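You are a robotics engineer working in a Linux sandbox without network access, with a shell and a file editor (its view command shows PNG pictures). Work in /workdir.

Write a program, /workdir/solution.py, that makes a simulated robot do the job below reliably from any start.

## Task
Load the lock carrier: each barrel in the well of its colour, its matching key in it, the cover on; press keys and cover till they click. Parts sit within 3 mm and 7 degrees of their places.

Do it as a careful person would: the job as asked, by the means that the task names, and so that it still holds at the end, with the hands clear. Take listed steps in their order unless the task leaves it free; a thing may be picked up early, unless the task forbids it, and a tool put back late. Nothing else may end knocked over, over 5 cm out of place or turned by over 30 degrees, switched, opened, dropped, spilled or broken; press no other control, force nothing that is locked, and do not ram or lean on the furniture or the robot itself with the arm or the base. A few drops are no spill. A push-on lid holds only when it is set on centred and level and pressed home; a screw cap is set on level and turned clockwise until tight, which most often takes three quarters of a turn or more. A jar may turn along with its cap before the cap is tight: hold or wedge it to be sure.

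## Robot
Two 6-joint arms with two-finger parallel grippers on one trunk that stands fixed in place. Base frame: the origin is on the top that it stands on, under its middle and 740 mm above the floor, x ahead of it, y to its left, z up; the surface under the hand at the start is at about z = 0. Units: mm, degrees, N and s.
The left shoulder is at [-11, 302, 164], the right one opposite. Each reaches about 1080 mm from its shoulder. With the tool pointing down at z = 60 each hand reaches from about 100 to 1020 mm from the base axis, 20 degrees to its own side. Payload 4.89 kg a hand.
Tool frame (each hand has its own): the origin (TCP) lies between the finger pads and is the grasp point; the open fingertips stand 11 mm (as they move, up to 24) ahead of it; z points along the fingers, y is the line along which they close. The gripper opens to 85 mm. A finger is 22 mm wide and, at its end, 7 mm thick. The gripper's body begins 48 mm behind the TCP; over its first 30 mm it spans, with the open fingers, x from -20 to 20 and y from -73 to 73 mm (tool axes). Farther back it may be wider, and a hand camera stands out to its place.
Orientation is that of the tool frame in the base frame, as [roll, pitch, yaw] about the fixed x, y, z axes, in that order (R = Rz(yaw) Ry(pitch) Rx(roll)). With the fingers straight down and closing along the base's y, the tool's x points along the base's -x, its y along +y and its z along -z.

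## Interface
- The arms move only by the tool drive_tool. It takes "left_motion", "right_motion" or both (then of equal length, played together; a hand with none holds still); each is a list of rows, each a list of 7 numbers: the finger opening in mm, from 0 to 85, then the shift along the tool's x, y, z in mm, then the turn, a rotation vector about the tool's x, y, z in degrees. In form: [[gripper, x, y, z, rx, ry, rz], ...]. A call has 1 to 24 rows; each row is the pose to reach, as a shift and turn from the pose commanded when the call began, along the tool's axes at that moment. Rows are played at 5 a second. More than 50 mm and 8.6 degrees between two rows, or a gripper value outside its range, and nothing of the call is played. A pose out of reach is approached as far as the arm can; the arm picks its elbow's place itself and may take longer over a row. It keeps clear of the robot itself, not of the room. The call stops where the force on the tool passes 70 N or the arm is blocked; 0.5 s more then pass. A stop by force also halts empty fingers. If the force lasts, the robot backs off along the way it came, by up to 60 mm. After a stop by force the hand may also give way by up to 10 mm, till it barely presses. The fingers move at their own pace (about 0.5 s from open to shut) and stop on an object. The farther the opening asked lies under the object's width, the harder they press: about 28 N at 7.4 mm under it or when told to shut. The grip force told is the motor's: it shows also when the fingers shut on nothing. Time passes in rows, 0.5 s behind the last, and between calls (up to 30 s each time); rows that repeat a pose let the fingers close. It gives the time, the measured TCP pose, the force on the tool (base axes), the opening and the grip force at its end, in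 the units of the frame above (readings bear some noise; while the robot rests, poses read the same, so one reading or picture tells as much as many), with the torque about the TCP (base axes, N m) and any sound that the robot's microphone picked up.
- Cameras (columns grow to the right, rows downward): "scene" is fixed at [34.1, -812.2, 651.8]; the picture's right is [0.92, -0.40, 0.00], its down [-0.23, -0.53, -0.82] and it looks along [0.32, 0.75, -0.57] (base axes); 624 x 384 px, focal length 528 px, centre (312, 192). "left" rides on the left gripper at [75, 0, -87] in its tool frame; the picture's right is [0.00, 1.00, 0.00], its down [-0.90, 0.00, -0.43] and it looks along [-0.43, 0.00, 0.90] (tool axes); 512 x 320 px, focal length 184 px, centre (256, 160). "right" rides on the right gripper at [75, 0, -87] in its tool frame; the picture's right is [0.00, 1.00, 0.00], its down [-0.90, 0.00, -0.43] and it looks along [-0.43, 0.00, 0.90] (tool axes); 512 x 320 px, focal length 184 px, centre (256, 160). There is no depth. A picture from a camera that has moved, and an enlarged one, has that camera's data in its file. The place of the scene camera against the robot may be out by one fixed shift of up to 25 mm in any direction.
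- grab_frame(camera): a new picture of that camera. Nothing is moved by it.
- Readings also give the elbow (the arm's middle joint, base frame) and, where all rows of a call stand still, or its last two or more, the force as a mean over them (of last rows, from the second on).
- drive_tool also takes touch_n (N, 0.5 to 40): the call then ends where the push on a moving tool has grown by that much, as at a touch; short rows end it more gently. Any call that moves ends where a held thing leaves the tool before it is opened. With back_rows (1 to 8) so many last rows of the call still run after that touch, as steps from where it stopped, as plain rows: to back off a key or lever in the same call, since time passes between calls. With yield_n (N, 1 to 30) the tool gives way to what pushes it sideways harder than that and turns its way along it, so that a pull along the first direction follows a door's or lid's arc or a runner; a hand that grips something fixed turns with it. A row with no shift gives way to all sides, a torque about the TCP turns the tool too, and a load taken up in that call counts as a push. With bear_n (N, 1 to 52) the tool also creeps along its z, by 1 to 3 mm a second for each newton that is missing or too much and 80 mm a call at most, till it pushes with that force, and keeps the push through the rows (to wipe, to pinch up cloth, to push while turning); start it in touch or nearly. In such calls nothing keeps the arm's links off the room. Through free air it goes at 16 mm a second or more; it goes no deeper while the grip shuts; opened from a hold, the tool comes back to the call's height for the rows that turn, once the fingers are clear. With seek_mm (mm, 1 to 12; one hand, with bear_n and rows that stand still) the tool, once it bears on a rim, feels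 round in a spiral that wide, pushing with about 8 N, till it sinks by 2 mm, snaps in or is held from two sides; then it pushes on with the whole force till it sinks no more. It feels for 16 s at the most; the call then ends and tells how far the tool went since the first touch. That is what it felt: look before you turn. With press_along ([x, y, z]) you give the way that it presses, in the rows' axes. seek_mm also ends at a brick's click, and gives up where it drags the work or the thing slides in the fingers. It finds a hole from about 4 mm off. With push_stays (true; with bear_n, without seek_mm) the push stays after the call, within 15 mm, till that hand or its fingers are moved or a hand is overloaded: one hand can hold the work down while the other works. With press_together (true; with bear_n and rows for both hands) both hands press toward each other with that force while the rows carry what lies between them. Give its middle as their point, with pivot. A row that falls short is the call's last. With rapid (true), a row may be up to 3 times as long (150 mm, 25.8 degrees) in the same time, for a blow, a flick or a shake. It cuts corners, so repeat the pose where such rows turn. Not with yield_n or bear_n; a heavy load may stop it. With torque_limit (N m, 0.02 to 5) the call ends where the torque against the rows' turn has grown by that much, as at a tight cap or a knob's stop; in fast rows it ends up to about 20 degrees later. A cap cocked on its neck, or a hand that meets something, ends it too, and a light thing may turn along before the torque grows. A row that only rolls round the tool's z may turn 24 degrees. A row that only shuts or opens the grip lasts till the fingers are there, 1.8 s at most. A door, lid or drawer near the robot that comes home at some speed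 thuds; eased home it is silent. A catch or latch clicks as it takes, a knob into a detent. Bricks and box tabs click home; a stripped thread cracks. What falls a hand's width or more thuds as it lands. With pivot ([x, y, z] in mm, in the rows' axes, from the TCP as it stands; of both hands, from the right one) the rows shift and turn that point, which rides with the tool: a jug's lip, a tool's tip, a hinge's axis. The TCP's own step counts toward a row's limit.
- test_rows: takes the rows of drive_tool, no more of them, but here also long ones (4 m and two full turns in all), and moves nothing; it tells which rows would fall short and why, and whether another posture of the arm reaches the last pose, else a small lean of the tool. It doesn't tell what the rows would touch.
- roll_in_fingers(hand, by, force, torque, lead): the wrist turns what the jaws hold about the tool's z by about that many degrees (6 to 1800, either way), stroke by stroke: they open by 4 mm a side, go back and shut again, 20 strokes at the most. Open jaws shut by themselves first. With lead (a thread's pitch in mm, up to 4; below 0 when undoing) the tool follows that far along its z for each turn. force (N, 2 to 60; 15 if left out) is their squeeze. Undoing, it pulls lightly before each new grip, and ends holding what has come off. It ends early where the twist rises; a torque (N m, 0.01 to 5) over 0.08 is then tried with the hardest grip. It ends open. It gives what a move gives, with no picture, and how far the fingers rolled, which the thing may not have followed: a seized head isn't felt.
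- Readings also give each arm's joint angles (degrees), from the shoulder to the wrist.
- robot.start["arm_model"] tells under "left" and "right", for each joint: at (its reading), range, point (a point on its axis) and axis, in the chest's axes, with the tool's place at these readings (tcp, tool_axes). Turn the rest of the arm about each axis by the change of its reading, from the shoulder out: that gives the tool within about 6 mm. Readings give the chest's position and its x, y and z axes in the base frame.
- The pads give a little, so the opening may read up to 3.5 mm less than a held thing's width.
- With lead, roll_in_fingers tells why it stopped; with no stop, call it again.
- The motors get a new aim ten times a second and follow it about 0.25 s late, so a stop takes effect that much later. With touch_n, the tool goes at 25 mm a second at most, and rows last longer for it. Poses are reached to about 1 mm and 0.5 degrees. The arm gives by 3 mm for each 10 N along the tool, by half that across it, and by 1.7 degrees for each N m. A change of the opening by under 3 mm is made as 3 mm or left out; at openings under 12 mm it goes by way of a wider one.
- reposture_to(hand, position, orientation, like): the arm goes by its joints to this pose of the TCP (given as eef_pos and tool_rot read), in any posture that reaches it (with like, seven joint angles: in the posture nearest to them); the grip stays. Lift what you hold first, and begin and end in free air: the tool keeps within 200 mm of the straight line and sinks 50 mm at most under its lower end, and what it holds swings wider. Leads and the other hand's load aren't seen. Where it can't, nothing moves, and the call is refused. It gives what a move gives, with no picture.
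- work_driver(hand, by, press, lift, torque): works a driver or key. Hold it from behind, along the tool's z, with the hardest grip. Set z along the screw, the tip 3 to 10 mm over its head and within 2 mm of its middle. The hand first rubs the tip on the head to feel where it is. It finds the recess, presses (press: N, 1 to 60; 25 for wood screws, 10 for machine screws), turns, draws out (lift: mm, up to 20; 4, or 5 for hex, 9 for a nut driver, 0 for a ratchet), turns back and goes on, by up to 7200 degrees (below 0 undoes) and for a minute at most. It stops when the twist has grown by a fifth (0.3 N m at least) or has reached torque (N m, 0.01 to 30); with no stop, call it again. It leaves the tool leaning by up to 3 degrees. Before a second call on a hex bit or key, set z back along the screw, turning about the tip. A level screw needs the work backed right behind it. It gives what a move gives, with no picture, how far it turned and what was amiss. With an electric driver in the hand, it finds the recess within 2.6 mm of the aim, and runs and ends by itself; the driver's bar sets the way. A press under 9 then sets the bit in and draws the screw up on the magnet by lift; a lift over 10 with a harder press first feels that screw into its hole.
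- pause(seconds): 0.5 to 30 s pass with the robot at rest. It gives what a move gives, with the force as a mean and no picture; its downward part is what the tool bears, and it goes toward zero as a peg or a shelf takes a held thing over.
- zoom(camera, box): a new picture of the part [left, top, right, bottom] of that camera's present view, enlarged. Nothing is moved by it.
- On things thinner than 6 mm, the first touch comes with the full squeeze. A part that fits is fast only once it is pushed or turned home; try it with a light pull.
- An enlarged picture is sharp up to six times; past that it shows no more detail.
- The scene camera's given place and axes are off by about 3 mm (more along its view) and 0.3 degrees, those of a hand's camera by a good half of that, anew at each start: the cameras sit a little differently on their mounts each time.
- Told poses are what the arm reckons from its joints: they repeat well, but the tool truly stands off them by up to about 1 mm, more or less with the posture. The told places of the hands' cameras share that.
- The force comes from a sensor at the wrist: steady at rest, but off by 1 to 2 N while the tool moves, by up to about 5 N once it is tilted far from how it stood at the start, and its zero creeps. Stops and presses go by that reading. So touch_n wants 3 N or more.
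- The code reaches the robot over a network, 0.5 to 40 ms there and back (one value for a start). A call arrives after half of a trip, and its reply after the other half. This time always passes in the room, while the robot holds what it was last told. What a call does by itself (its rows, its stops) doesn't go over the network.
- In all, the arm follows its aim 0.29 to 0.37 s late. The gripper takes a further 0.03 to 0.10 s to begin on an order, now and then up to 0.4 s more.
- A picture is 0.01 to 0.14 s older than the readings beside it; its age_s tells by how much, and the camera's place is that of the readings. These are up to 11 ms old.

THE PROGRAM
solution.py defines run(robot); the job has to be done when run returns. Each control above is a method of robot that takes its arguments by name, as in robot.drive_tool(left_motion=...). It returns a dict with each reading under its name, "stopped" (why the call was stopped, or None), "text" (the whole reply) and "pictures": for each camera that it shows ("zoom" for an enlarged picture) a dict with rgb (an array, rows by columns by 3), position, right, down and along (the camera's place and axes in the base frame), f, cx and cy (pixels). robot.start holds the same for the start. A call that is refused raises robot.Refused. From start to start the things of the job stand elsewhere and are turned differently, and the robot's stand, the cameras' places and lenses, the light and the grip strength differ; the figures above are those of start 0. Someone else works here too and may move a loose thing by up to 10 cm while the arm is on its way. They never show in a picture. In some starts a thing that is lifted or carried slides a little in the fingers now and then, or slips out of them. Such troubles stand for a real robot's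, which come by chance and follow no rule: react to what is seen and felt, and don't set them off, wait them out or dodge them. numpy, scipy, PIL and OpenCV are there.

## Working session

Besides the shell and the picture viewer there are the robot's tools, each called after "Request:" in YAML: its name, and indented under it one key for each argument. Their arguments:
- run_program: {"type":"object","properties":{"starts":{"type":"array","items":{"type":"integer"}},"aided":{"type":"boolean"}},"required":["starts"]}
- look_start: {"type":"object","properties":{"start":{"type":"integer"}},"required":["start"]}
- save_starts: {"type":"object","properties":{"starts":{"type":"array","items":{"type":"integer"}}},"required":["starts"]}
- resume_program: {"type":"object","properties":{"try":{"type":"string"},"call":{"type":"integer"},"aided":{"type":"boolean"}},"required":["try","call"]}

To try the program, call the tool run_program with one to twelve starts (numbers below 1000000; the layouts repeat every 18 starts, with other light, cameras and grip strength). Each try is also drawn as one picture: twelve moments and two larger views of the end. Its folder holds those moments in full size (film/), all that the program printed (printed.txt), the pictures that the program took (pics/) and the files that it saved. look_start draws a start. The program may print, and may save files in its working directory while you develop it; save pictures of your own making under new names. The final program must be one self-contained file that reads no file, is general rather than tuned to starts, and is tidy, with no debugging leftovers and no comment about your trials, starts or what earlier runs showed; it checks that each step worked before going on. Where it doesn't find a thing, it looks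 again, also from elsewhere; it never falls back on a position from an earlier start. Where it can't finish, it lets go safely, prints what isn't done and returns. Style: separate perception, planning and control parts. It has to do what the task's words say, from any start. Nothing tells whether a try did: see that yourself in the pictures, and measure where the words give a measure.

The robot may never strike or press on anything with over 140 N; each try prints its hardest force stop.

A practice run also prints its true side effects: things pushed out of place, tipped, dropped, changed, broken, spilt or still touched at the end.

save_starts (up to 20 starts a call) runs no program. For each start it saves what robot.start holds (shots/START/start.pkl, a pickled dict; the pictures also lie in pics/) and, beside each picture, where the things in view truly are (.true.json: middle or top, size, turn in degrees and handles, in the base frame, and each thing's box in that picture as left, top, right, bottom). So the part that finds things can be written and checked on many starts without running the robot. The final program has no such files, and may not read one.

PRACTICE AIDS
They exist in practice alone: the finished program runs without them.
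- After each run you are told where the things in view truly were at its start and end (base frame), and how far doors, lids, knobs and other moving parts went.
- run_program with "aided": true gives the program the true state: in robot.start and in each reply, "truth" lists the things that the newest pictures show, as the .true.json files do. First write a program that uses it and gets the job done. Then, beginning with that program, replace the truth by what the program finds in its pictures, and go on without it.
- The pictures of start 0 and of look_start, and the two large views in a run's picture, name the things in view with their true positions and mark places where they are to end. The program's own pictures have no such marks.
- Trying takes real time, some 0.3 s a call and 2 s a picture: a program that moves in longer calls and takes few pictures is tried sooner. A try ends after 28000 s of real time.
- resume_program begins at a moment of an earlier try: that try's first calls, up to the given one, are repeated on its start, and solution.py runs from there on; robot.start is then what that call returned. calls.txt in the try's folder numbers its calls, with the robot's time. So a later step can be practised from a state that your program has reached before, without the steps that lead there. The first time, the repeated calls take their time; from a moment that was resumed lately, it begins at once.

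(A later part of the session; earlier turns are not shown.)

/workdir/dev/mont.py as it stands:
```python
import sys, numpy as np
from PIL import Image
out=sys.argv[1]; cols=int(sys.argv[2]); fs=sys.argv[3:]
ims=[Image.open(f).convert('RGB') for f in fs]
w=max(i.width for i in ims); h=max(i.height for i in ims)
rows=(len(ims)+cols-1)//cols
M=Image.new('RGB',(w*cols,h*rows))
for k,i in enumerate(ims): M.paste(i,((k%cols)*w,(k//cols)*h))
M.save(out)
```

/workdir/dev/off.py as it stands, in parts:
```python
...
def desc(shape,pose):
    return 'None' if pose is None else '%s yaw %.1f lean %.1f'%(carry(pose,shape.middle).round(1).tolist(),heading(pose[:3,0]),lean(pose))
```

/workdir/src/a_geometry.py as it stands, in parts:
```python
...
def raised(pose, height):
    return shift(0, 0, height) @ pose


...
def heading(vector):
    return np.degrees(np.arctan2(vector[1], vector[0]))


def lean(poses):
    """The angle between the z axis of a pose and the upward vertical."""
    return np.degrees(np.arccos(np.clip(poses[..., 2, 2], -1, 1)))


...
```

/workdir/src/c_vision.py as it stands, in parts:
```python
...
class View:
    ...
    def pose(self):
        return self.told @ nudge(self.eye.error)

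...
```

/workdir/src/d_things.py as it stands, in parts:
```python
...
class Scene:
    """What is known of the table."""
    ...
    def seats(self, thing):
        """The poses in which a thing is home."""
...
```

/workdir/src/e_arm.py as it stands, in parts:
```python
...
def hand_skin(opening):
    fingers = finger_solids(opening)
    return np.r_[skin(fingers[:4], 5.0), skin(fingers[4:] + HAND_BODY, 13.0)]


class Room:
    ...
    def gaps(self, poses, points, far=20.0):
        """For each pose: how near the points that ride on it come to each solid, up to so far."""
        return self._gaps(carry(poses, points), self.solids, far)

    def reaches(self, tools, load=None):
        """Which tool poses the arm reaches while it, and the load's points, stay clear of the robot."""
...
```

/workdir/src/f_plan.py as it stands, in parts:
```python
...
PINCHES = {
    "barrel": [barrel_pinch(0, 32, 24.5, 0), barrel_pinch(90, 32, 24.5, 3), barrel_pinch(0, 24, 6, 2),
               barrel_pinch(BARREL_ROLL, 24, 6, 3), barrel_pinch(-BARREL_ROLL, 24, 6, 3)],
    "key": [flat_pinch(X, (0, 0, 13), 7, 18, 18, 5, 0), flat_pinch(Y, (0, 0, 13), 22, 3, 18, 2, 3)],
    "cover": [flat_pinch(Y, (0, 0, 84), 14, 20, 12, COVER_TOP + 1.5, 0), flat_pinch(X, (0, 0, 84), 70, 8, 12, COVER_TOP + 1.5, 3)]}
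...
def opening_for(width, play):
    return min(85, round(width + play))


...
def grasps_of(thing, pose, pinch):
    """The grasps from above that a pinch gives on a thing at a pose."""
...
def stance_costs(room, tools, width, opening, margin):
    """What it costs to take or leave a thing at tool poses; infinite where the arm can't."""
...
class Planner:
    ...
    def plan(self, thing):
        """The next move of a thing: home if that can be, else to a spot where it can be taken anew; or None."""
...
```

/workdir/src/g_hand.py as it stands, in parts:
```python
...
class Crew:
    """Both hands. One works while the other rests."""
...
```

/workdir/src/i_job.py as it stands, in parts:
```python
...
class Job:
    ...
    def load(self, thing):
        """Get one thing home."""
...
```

```bash
cd /workdir; cut -c1-200 runs/014_start0/log.txt | awk 'NR<48 || /red key/ || NR>125' | head -100
```

```text
[8 t5]   carrier [273.9, -73.4, 17.0] yaw 134 lean 0 
[10 t5]   place red barrel 0.62 [217.3, 117.0, 32.0] yaw 53 lean 0 seat -
[11 t5]   place red key 0.66 [304.5, -254.3, 27.1] yaw -75 lean 0 seat -
[12 t5]   place blue key 0.51 [249.4, -266.3, 28.7] yaw 105 lean 0 seat -
[13 t5]   place green barrel 0.70 [347.1, 86.0, 30.9] yaw -159 lean 0 seat -
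[14 t5]   place purple barrel 0.59 [268.7, 153.5, 31.2] yaw -153 lean 0 seat -
[16 t5]   place white barrel 0.71 [432.2, 147.3, 31.9] yaw 44 lean 0 seat -
[16 t5] visited (340, -60, 0) board [326.6, 172.1, 4.5] yaw 89 lean 0 leaflet [508.0, -119.0] missing ['blue barrel', 'yellow barrel', 'green key', 'yellow key', 'purple key', 'white key', 'cover']
[21 t27]   place blue barrel 0.68 [212.6, 169.2, 32.0] yaw 55 lean 0 seat -
[22 t27]   place yellow barrel 0.57 [251.5, 221.9, 32.5] yaw -153 lean 0 seat -
[23 t27]   weak white barrel 0.00 [357.0, 252.0, 35.0]
[25 t27]   place cover 0.69 [419.8, 252.9, 37.2] yaw 14 lean 90 seat -
[25 t27] visited (320, 190, 0) board [326.6, 172.1, 4.5] yaw 89 lean 0 leaflet [508.0, -119.0] missing ['green key', 'yellow key', 'purple key', 'white key']
[28 t35]   GONE red key [183.0, 19.0, 29.0]
[28 t35]   GONE blue key [197.0, 29.0, 33.0]
[30 t35]   place red key 0.60 [305.0, -251.4, 30.2] yaw -77 lean 0 seat -
[31 t35]   weak blue key 0.44 [248.0, -263.0, 35.0]
[31 t35]   place blue key 0.44 [250.0, -264.0, 29.8] yaw 102 lean 0 seat -
[32 t35]   weak green key 0.44 [202.0, -321.0, 35.0]
[32 t35]   place green key 0.44 [204.6, -320.3, 29.4] yaw -78 lean 1 seat -
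[33 t35]   place yellow key 0.50 [315.4, -294.7, 31.2] yaw -78 lean 1 seat -
[34 t35]   place purple key 0.54 [195.4, -276.9, 30.9] yaw 101 lean 0 seat -
[35 t35]   place white key 0.65 [260.4, -307.3, 30.7] yaw 103 lean 0 seat -
[36 t35] visited (320, -290, 0) board [327.1, 171.8, 4.5] yaw 88 lean 0 leaflet [508.0, -119.0] missing []
[36 t35] plan red barrel left cost 3.8 w 17 home True tilt-in-thing 0 goal [337.0, -138.0, 16.0] tool lean 0 cpu 1.7
[46 t58]   calibrate 3 [0.31, 1.19, 2.28, -0.07, -0.01, -0.01] 0.13
[46 t58]   carrier [276.6, -72.9, 17.0] yaw 134 lean 0 [-1.5, -2.3, 0.0]
[51 t65]   place red barrel 0.75 [220.0, 117.6, 29.8] yaw 54 lean 0 seat -
[51 t65] plan red barrel left cost 3.9 w 17 home True tilt-in-thing 0 goal [339.0, -137.0, 16.0] tool lean 0 cpu 1.6
[53 t71]   feel False off [-0.5, -0.0, -0.1] rot [0.2, -0.1, 0.2] f [0.1, 0.3, 0.0] w 30.8 clicks 0
[54 t73]   grip 0 w 16.8 moved [-0.4, -0.0, 0.1] f [-0.8, -0.3, 0.7]
[59 t79]   held red barrel 0.49 [-0.7, -0.4, -0.8, 0.4, 0.4, 1.5]
[59 t79]   onward left cost 0.2 w 17 home True tilt-in-thing 1 goal [339.0, -137.0, 16.0] tool lean 1
[61 t81]   held red barrel 0.55 [0.5, 0.4, 0.4, -0.3, -0.5, 0.3]
[63 t85]   feel True off [0.6, -0.4, 2.8] rot [0.1, 0.2, 0.0] f [0.9, -0.7, 0.3] w 16.8 clicks 0
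[64 t86]   grip 24 w 24.0 moved [-0.8, 1.1, -0.2] f [0.4, -0.6, 0.0]
[67 t89]   place red barrel 0.47 [338.8, -138.4, 37.8] yaw 134 lean 0 seat [-0.6, 1.1, 1.3, -0.2, 0.4, -0.2]
[67 t89] plan blue barrel left cost 6.5 w 17 home True tilt-in-thing 0 goal [314.0, -112.0, 16.0] tool lean 0 cpu 1.3
[71 t94]   place blue barrel 0.71 [215.5, 169.7, 29.6] yaw 55 lean 0 seat -
[71 t94] plan blue barrel left cost 6.0 w 17 home True tilt-in-thing 0 goal [314.0, -112.0, 16.0] tool lean 0 cpu 1.2
[73 t100]   feel False off [-0.4, -0.0, -0.6] rot [0.3, -0.0, -0.2] f [-0.1, 0.3, -0.4] w 30.8 clicks 0
[74 t102]   grip 0 w 16.8 moved [-0.2, -0.1, -0.5] f [0.2, -0.4, 0.7]
[79 t108]   held blue barrel 0.56 [0.3, 0.1, 0.3, 0.2, -0.7, 1.6]
[79 t108]   onward left cost 4.0 w 17 home True tilt-in-thing 0 goal [314.0, -111.0, 16.0] tool lean 0
[81 t110]   held blue barrel 0.62 [0.3, 0.2, -0.2, 0.3, -0.3, 0.2]
[83 t114]   feel True off [0.3, 0.2, 2.5] rot [0.1, -0.2, 0.1] f [0.1, 0.4, 0.6] w 16.8 clicks 0
[84 t115]   grip 24 w 24.0 moved [0.0, 0.1, 0.0] f [0.1, 0.5, 0.2]
[167 t237] plan red key left cost 4.8 w 7 home True tilt-in-thing 0 goal [334.0, -143.0, 57.0] tool lean 0 cpu 0.7
[171 t240]   place red key 0.51 [311.4, -249.8, 31.9] yaw -77 lean 0 seat -
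[171 t240] plan red key left cost 2.7 w 7 home True tilt-in-thing 0 goal [334.0, -143.0, 57.0] tool lean 0 cpu 1.0
[179 t252]   held red key 0.45 [1.0, -8.6, -9.0, -26.0, -1.2, -4.6]
[182 t254]   held red key 0.56 [0.5, 13.1, 1.3, 33.8, 7.5, -15.4]
[185 t258]   held red key 0.52 [-7.9, 8.0, 1.8, 44.0, 16.5, 14.7]
[188 t261]   held red key 0.58 [-1.7, -0.7, -0.4, 1.4, 4.4, 2.6]
[190 t263]   held red key 0.57 [0.5, 1.7, 1.5, 4.9, -2.4, -1.1]
[192 t264]   held red key 0.62 [-1.0, -0.1, -1.2, 5.9, 2.7, 1.5]
[194 t266]   held red key 0.59 [-0.6, 0.7, 1.9, 0.1, -0.2, 0.0]
[203 t280]   place red key 0.31 [335.6, -143.8, 41.1] yaw -47 lean 3 seat [2.0, 0.4, -17.9, -2.5, 0.9, -1.2]
[203 t280] plan red key None cpu 0.3
[203 t280] plan red key None cpu 0.3
[203 t280] plan red key None cpu 0.3
[203 t280] plan red key None cpu 0.3
[203 t280] plan red key None cpu 0.3
[203 t280] plan red key None cpu 0.3
[203 t280] TROUBLE no hand can take it where it is
[203 t280] plan red key None cpu 0.3
[203 t280] TROUBLE no hand can take it where it is
[203 t280] plan red key None cpu 0.3
[203 t280] TROUBLE no hand can take it where it is
[203 t280] TROUBLE the red key could not be put in its place
```

```bash
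cd /workdir; cut -c1-200 runs/014_start2/log.txt | tail -n 62 | head -50
```

```text
[80 t111]   feel False off [0.3, 0.2, -0.1] rot [-0.0, 0.1, 0.1] f [0.0, 0.2, 0.3] w 46.8 clicks 0
[81 t113]   grip 0 w 32.9 moved [0.1, 0.1, 0.0] f [-0.3, 0.2, 0.7]
[86 t119]   held blue barrel 0.66 [-0.1, -0.7, -0.0, -0.4, 0.3, 0.7]
[86 t119]   onward left cost 0.2 w 33 home True tilt-in-thing 1 goal [296.0, -155.0, 16.0] tool lean 1
[88 t120]   held blue barrel 0.67 [-0.0, -0.5, 0.4, 0.1, 0.1, -0.0]
[90 t124]   feel True off [0.3, -0.2, 2.5] rot [0.1, -0.1, -0.3] f [0.0, 0.2, 0.8] w 32.9 clicks 0
[91 t125]   grip 40 w 40.8 moved [0.0, 0.0, 0.0] f [-0.3, 0.3, 0.4]
[94 t128]   place blue barrel 0.58 [296.0, -154.2, 35.8] yaw 169 lean 1 seat [0.3, -0.2, -0.7, 0.2, -1.0, -0.2]
[94 t128] plan green barrel left cost 4.8 w 33 home True tilt-in-thing 0 goal [261.0, -148.0, 16.0] tool lean 0 cpu 2.2
[98 t132]   place green barrel 0.80 [371.8, -7.8, 20.4] yaw 177 lean 0 seat -
[98 t132] plan green barrel left cost 4.8 w 33 home True tilt-in-thing 0 goal [261.0, -148.0, 16.0] tool lean 0 cpu 2.3
[100 t140]   feel False off [0.3, -0.5, 0.1] rot [-0.2, 0.3, 0.2] f [-0.1, 0.3, 0.3] w 46.8 clicks 0
[101 t141]   grip 0 w 32.9 moved [0.1, -0.3, 0.2] f [-0.3, 0.2, 0.7]
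[102 t142]   STOPPED stopped in row 4 (left hand): the held thing left the tool; the commanded pose is now the measured one
[102 t142] TROUBLE the left arm stopped in row 4 (left hand): the held thing left the tool; the commanded pose is now the measured one
[107 t145]   weak green key 0.42 [272.0, -108.0, 35.0]
[107 t145]   place green key 0.42 [274.2, -105.5, 32.2] yaw -101 lean 2 seat -
[108 t145]   weak green key 0.42 [264.0, -127.0, 35.0]
[108 t145]   place green key 0.42 [274.3, -105.4, 32.2] yaw -101 lean 3 seat -
[109 t145]   weak green key 0.43 [256.0, -168.0, 35.0]
[109 t145]   place green key 0.43 [274.1, -105.4, 32.2] yaw -101 lean 3 seat -
[110 t145]   place green barrel 0.83 [373.0, -2.6, 20.8] yaw 175 lean 0 seat -
[111 t145]   weak yellow key 0.38 [238.0, -101.0, 35.0]
[112 t145]   weak yellow key 0.37 [229.0, -120.0, 35.0]
[113 t145]   weak yellow key 0.10 [221.0, -161.0, 35.0]
[114 t145]   weak purple key 0.32 [204.0, -95.0, 35.0]
[115 t145]   weak purple key 0.11 [186.0, -154.0, 35.0]
[116 t145]   weak purple key 0.33 [194.0, -113.0, 35.0]
[117 t145]   weak white key 0.26 [177.0, -89.0, 35.0]
[118 t145] visited (np.float64(371.4), np.float64(-7.6), 0) board [318.1, 166.6, 4.5] yaw 95 lean 0 leaflet [492.0, -96.0] missing []
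[118 t145] plan green barrel left cost 5.0 w 17 home True tilt-in-thing 0 goal [261.0, -148.0, 16.0] tool lean 0 cpu 2.5
[122 t174]   place green barrel 0.74 [373.4, -2.9, 20.5] yaw 175 lean 0 seat -
[122 t174] plan green barrel left cost 4.5 w 17 home True tilt-in-thing 0 goal [261.0, -148.0, 16.0] tool lean 0 cpu 2.5
[124 t181]   feel False off [0.7, -0.1, 0.3] rot [0.1, 0.0, 0.1] f [-0.2, 0.2, 0.5] w 30.7 clicks 0
[125 t183]   grip 0 w 16.8 moved [0.4, -0.1, 0.2] f [-0.1, 0.0, 0.7]
[130 t187]   held green barrel 0.61 [-0.7, 0.3, -0.5, 0.2, -0.7, 1.2]
[130 t187]   onward left cost 2.8 w 17 home True tilt-in-thing 1 goal [261.0, -148.0, 16.0] tool lean 1
[132 t189]   held green barrel 0.62 [-0.8, -0.6, 0.2, -0.0, -0.1, 0.0]
[134 t192]   feel True off [-0.1, 0.1, 19.3] rot [-0.1, -0.1, 0.0] f [0.0, -0.1, -0.7] w 16.8 clicks 0
[135 t198]   STOPPED stopped in row 6 (left hand): it sank and bears again, or is held from two sides; the commanded pose is now the measured one
[135 t198]   press 8 {'seek_mm': 3} moved [-0.4, -1.3, -16.8] f [-0.1, 0.6, 0.4] clicks 0
[136 t200]   grip 24 w 23.5 moved [0.0, 0.0, -0.1] f [-0.2, 0.3, 0.0]
[139 t203]   place green barrel 0.68 [260.7, -148.6, 36.7] yaw 172 lean 0 seat [-0.2, 0.7, 0.2, 0.4, 0.2, 2.8]
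[139 t203] plan yellow barrel None cpu 0.5
[139 t203] TROUBLE no hand can take it where it is
[139 t203] plan yellow barrel None cpu 0.5
[139 t203] TROUBLE no hand can take it where it is
[139 t203] plan yellow barrel None cpu 0.5
[139 t203] TROUBLE no hand can take it where it is
[139 t203] plan yellow barrel None cpu 0.5
```

```bash
cd /workdir; cut -c1-200 runs/014_start0/log.txt | awk -F'[][ ]' '$2>=167 && $2<=203' | head -40; ls runs/014_start0/pics | tail -n 30 | grep png | tr '\n' ' '; python dev/mont.py pics/m4.png 3 $(ls runs/014_start0/pics/*.png | tail -n 9)
```

```text
[167 t237]   place white barrel 0.46 [213.5, -9.3, 39.0] yaw 135 lean 1 seat [-0.5, 0.7, 2.5, -1.2, 0.1, 0.3]
[167 t237] plan red key left cost 4.8 w 7 home True tilt-in-thing 0 goal [334.0, -143.0, 57.0] tool lean 0 cpu 0.7
[171 t240]   place red key 0.51 [311.4, -249.8, 31.9] yaw -77 lean 0 seat -
[171 t240] plan red key left cost 2.7 w 7 home True tilt-in-thing 0 goal [334.0, -143.0, 57.0] tool lean 0 cpu 1.0
[173 t246]   feel False off [0.2, -0.3, -0.0] rot [0.2, -0.0, 0.2] f [0.6, 0.4, -0.3] w 20.8 clicks 0
[174 t247]   grip 0 w 6.8 moved [0.1, -0.2, 0.1] f [0.8, 0.3, -0.1]
[179 t252]   held red key 0.45 [1.0, -8.6, -9.0, -26.0, -1.2, -4.6]
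[179 t252]   onward left cost 3.4 w 7 home True tilt-in-thing 26 goal [334.0, -143.0, 57.0] tool lean 26
[182 t254]   held red key 0.56 [0.5, 13.1, 1.3, 33.8, 7.5, -15.4]
[182 t254]   onward left cost 0.7 w 7 home True tilt-in-thing 8 goal [334.0, -143.0, 57.0] tool lean 8
[185 t258]   held red key 0.52 [-7.9, 8.0, 1.8, 44.0, 16.5, 14.7]
[185 t258]   onward left cost 3.1 w 7 home True tilt-in-thing 55 goal [334.0, -143.0, 57.0] tool lean 55
[188 t261]   held red key 0.58 [-1.7, -0.7, -0.4, 1.4, 4.4, 2.6]
[188 t261]   onward left cost 2.9 w 7 home True tilt-in-thing 57 goal [334.0, -143.0, 57.0] tool lean 57
[190 t263]   held red key 0.57 [0.5, 1.7, 1.5, 4.9, -2.4, -1.1]
[192 t264]   held red key 0.62 [-1.0, -0.1, -1.2, 5.9, 2.7, 1.5]
[194 t266]   held red key 0.59 [-0.6, 0.7, 1.9, 0.1, -0.2, 0.0]
[196 t270]   feel False off [-0.3, -0.0, -0.0] rot [-0.3, 0.0, 0.1] f [-0.5, 4.3, -1.9] w 6.8 clicks 0
[197 t271]   press 14 {} moved [0.3, -0.5, -6.5] f [-2.3, 6.8, 13.5] clicks 0
[198 t273]   press 24 {} moved [0.4, -0.1, -0.2] f [-5.9, 8.8, 23.6] clicks 0
[199 t275]   press 34 {} moved [0.1, 0.1, -0.4] f [-6.7, 9.3, 33.5] clicks 0
[200 t278]   grip 14 w 14.0 moved [-0.0, 0.2, 0.3] f [-0.3, 4.0, -0.9]
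[203 t280]   place red key 0.31 [335.6, -143.8, 41.1] yaw -47 lean 3 seat [2.0, 0.4, -17.9, -2.5, 0.9, -1.2]
[203 t280] plan red key None cpu 0.3
[203 t280] TROUBLE no hand can take it where it is
[203 t280] plan red key None cpu 0.3
[203 t280] TROUBLE no hand can take it where it is
[203 t280] plan red key None cpu 0.3
[203 t280] TROUBLE no hand can take it where it is
[203 t280] plan red key None cpu 0.3
[203 t280] TROUBLE no hand can take it where it is
[203 t280] plan red key None cpu 0.3
[203 t280] TROUBLE no hand can take it where it is
[203 t280] plan red key None cpu 0.3
[203 t280] TROUBLE no hand can take it where it is
[203 t280] plan red key None cpu 0.3
[203 t280] TROUBLE no hand can take it where it is
[203 t280] plan red key None cpu 0.3
[203 t280] TROUBLE no hand can take it where it is
[203 t280] TROUBLE the red key could not be put in its place
178_left.png 179_zoom.png 188_zoom.png 190_zoom.png 197_zoom.png 200_left.png 201_zoom.png 210_zoom.png 213_zoom.png 216_zoom.png 220_zoom.png 222_zoom.png 224_zoom.png 226_zoom.png 236_zoom.png 
```

View /workdir/pics/m4.png

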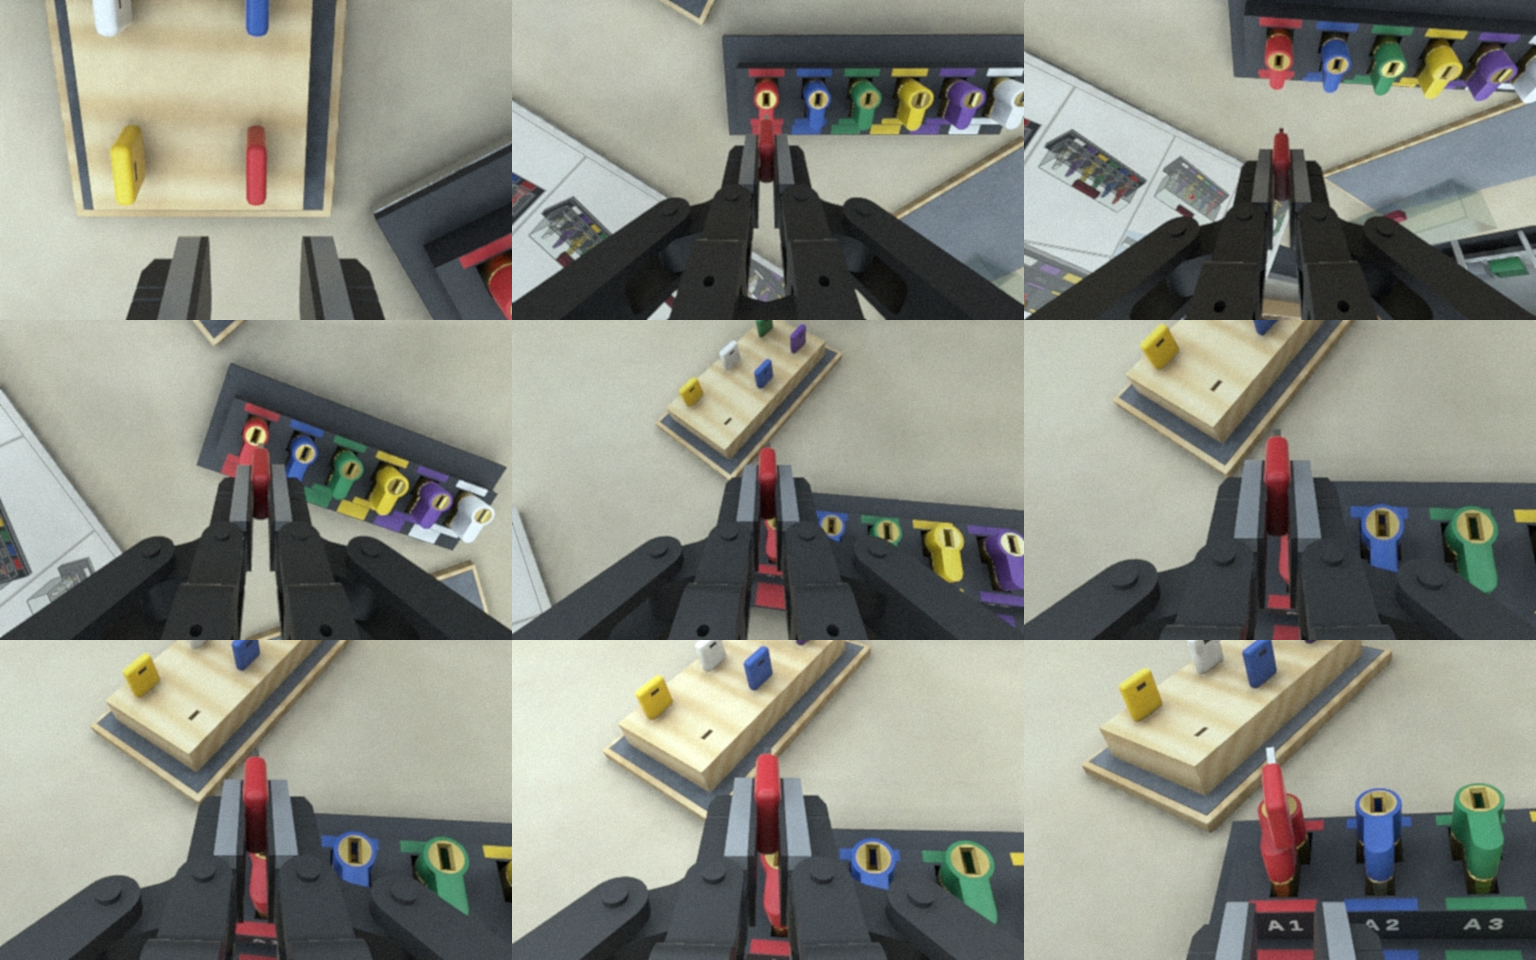

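```bash
cd /workdir; cat > dev/p2.py <<'E'
exec(open('/workdir/dev/off.py').read())
import pickle
class Fake: start=pickle.load(open('/workdir/shots/0/start.pkl','rb'))
def setup(path):
    d=pickle.load(open(path,'rb')); S=Scene()
    for k in ('carrier','wells','board','leaflet','sockets'): setattr(S,k,d[k])
    for t,p in zip(S.things,d['poses']): t.pose=p
    C=Crew(Fake,S); C.hands[1].working=False
    for h in C.hands: h.tool=h.rest
    return S,C
def mv(m): return 'None' if m is None else '%s c%.1f w%.0f %s t%.0f' % (m.hand.side[0], m.cost, m.width, 'H' if m.home else m.goal[:3,3].round().astype(int).tolist(), 180 - lean(m.grasp))
E
cat > dev/p3.py <<'E'
exec(open('/workdir/dev/p2.py').read())
S,C=setup(sys.argv[1]); k=int(sys.argv[2]); P=C.planner
for t in S.things[:k]: t.pose=S.seats(t)[0]; t.seated=True
t=S.things[k]; print(t.name,desc(t.shape,t.pose),t.pose[:3,:3].round(2).tolist(),'leaflet',S.leaflet[:2,3].round(),heading(S.leaflet[:3,0]).round())
for pinch in PINCHES[t.kind.name]:
    g=grasps_of(t,t.pose,pinch); print('pinch',pinch.axis.round(2),pinch.middle.round(),len(g.tools))
    for h in C.hands:
        room=P.room(h,t); T=t.pose@g.tools
        if len(T): print('   ',h.side,[(int(180-lean(a)),int(180-lean(b)),bool(r),round(float(x)),round(float(c),1)) for a,b,r,x,c in zip(g.tools,T,room.reaches(T),room.gaps(raised(T,2.5),hand_skin(opening_for(g.width,14))).min(1),stance_costs(room,T,g.width,opening_for(g.width,14),3.0))])
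print(mv(P.plan(t)))
E
python dev/p3.py runs/014_start2/scene.pkl 3
```

```text
yellow barrel [469.6, 161.6, 14.2] yaw -83.3 lean 89.5 [[0.12, 0.01, 0.99], [-0.99, -0.02, 0.12], [0.02, -1.0, 0.01]] leaflet [492. -96.] -5.0
pinch [1. 0. 0.] [ 0.  8. 32.] 22
    left [(15, 74, False, -27, inf), (30, 59, False, -13, inf), (45, 44, False, -2, inf), (59, 29, True, 3, inf), (74, 14, True, 19, inf), (89, 1, True, 20, inf), (105, 15, True, 5, inf), (120, 30, True, -8, inf), (135, 45, False, -14, inf), (149, 60, False, -17, inf), (164, 75, False, -18, inf), (164, 75, False, -18, inf), (149, 60, False, -17, inf), (135, 45, False, -14, inf), (120, 30, True, -6, inf), (105, 15, True, 7, inf), (89, 1, True, 20, inf), (74, 14, True, 19, inf), (59, 29, True, 3, inf), (45, 44, False, -2, inf), (30, 59, False, -13, inf), (15, 74, False, -27, inf)]
    right [(15, 74, False, -27, inf), (30, 59, False, -13, inf), (45, 44, False, -2, inf), (59, 29, False, 3, inf), (74, 14, True, 19, inf), (89, 1, True, 20, inf), (105, 15, True, 5, inf), (120, 30, True, -8, inf), (135, 45, True, -14, inf), (149, 60, False, -17, inf), (164, 75, False, -18, inf), (164, 75, False, -18, inf), (149, 60, False, -17, inf), (135, 45, True, -14, inf), (120, 30, True, -6, inf), (105, 15, True, 7, inf), (89, 1, True, 20, inf), (74, 14, True, 19, inf), (59, 29, False, 3, inf), (45, 44, False, -2, inf), (30, 59, False, -13, inf), (15, 74, False, -27, inf)]
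pinch [0. 1. 0.] [ 0.  0. 32.] 0
pinch [1. 0. 0.] [ 0.  8. 24.] 22
    left [(15, 74, False, -17, inf), (30, 59, False, -3, inf), (45, 44, False, -5, inf), (59, 29, True, 14, inf), (74, 14, True, 16, inf), (89, 1, True, 15, inf), (105, 15, True, 1, inf), (120, 30, True, -9, inf), (135, 45, False, -14, inf), (149, 60, False, -17, inf), (164, 75, False, -17, inf), (164, 75, False, -17, inf), (149, 60, False, -17, inf), (135, 45, False, -14, inf), (120, 30, True, -8, inf), (105, 15, True, -2, inf), (89, 1, True, 15, inf), (74, 14, True, 16, inf), (59, 29, True, 14, inf), (45, 44, False, -5, inf), (30, 59, False, -4, inf), (15, 74, False, -17, inf)]
    right [(15, 74, False, -17, inf), (30, 59, False, -3, inf), (45, 44, False, -5, inf), (59, 29, False, 14, inf), (74, 14, True, 16, inf), (89, 1, True, 15, inf), (105, 15, True, 1, inf), (120, 30, True, -9, inf), (135, 45, True, -14, inf), (149, 60, False, -17, inf), (164, 75, False, -17, inf), (164, 75, False, -17, inf), (149, 60, False, -17, inf), (135, 45, True, -14, inf), (120, 30, True, -8, inf), (105, 15, True, -2, inf), (89, 1, True, 15, inf), (74, 14, True, 16, inf), (59, 29, False, 14, inf), (45, 44, False, -5, inf), (30, 59, False, -4, inf), (15, 74, False, -17, inf)]
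pinch [0.18 0.98 0.  ] [ 0. -0. 24.] 0
pinch [ 0.18 -0.98  0.  ] [-0. -0. 24.] 0
None
```

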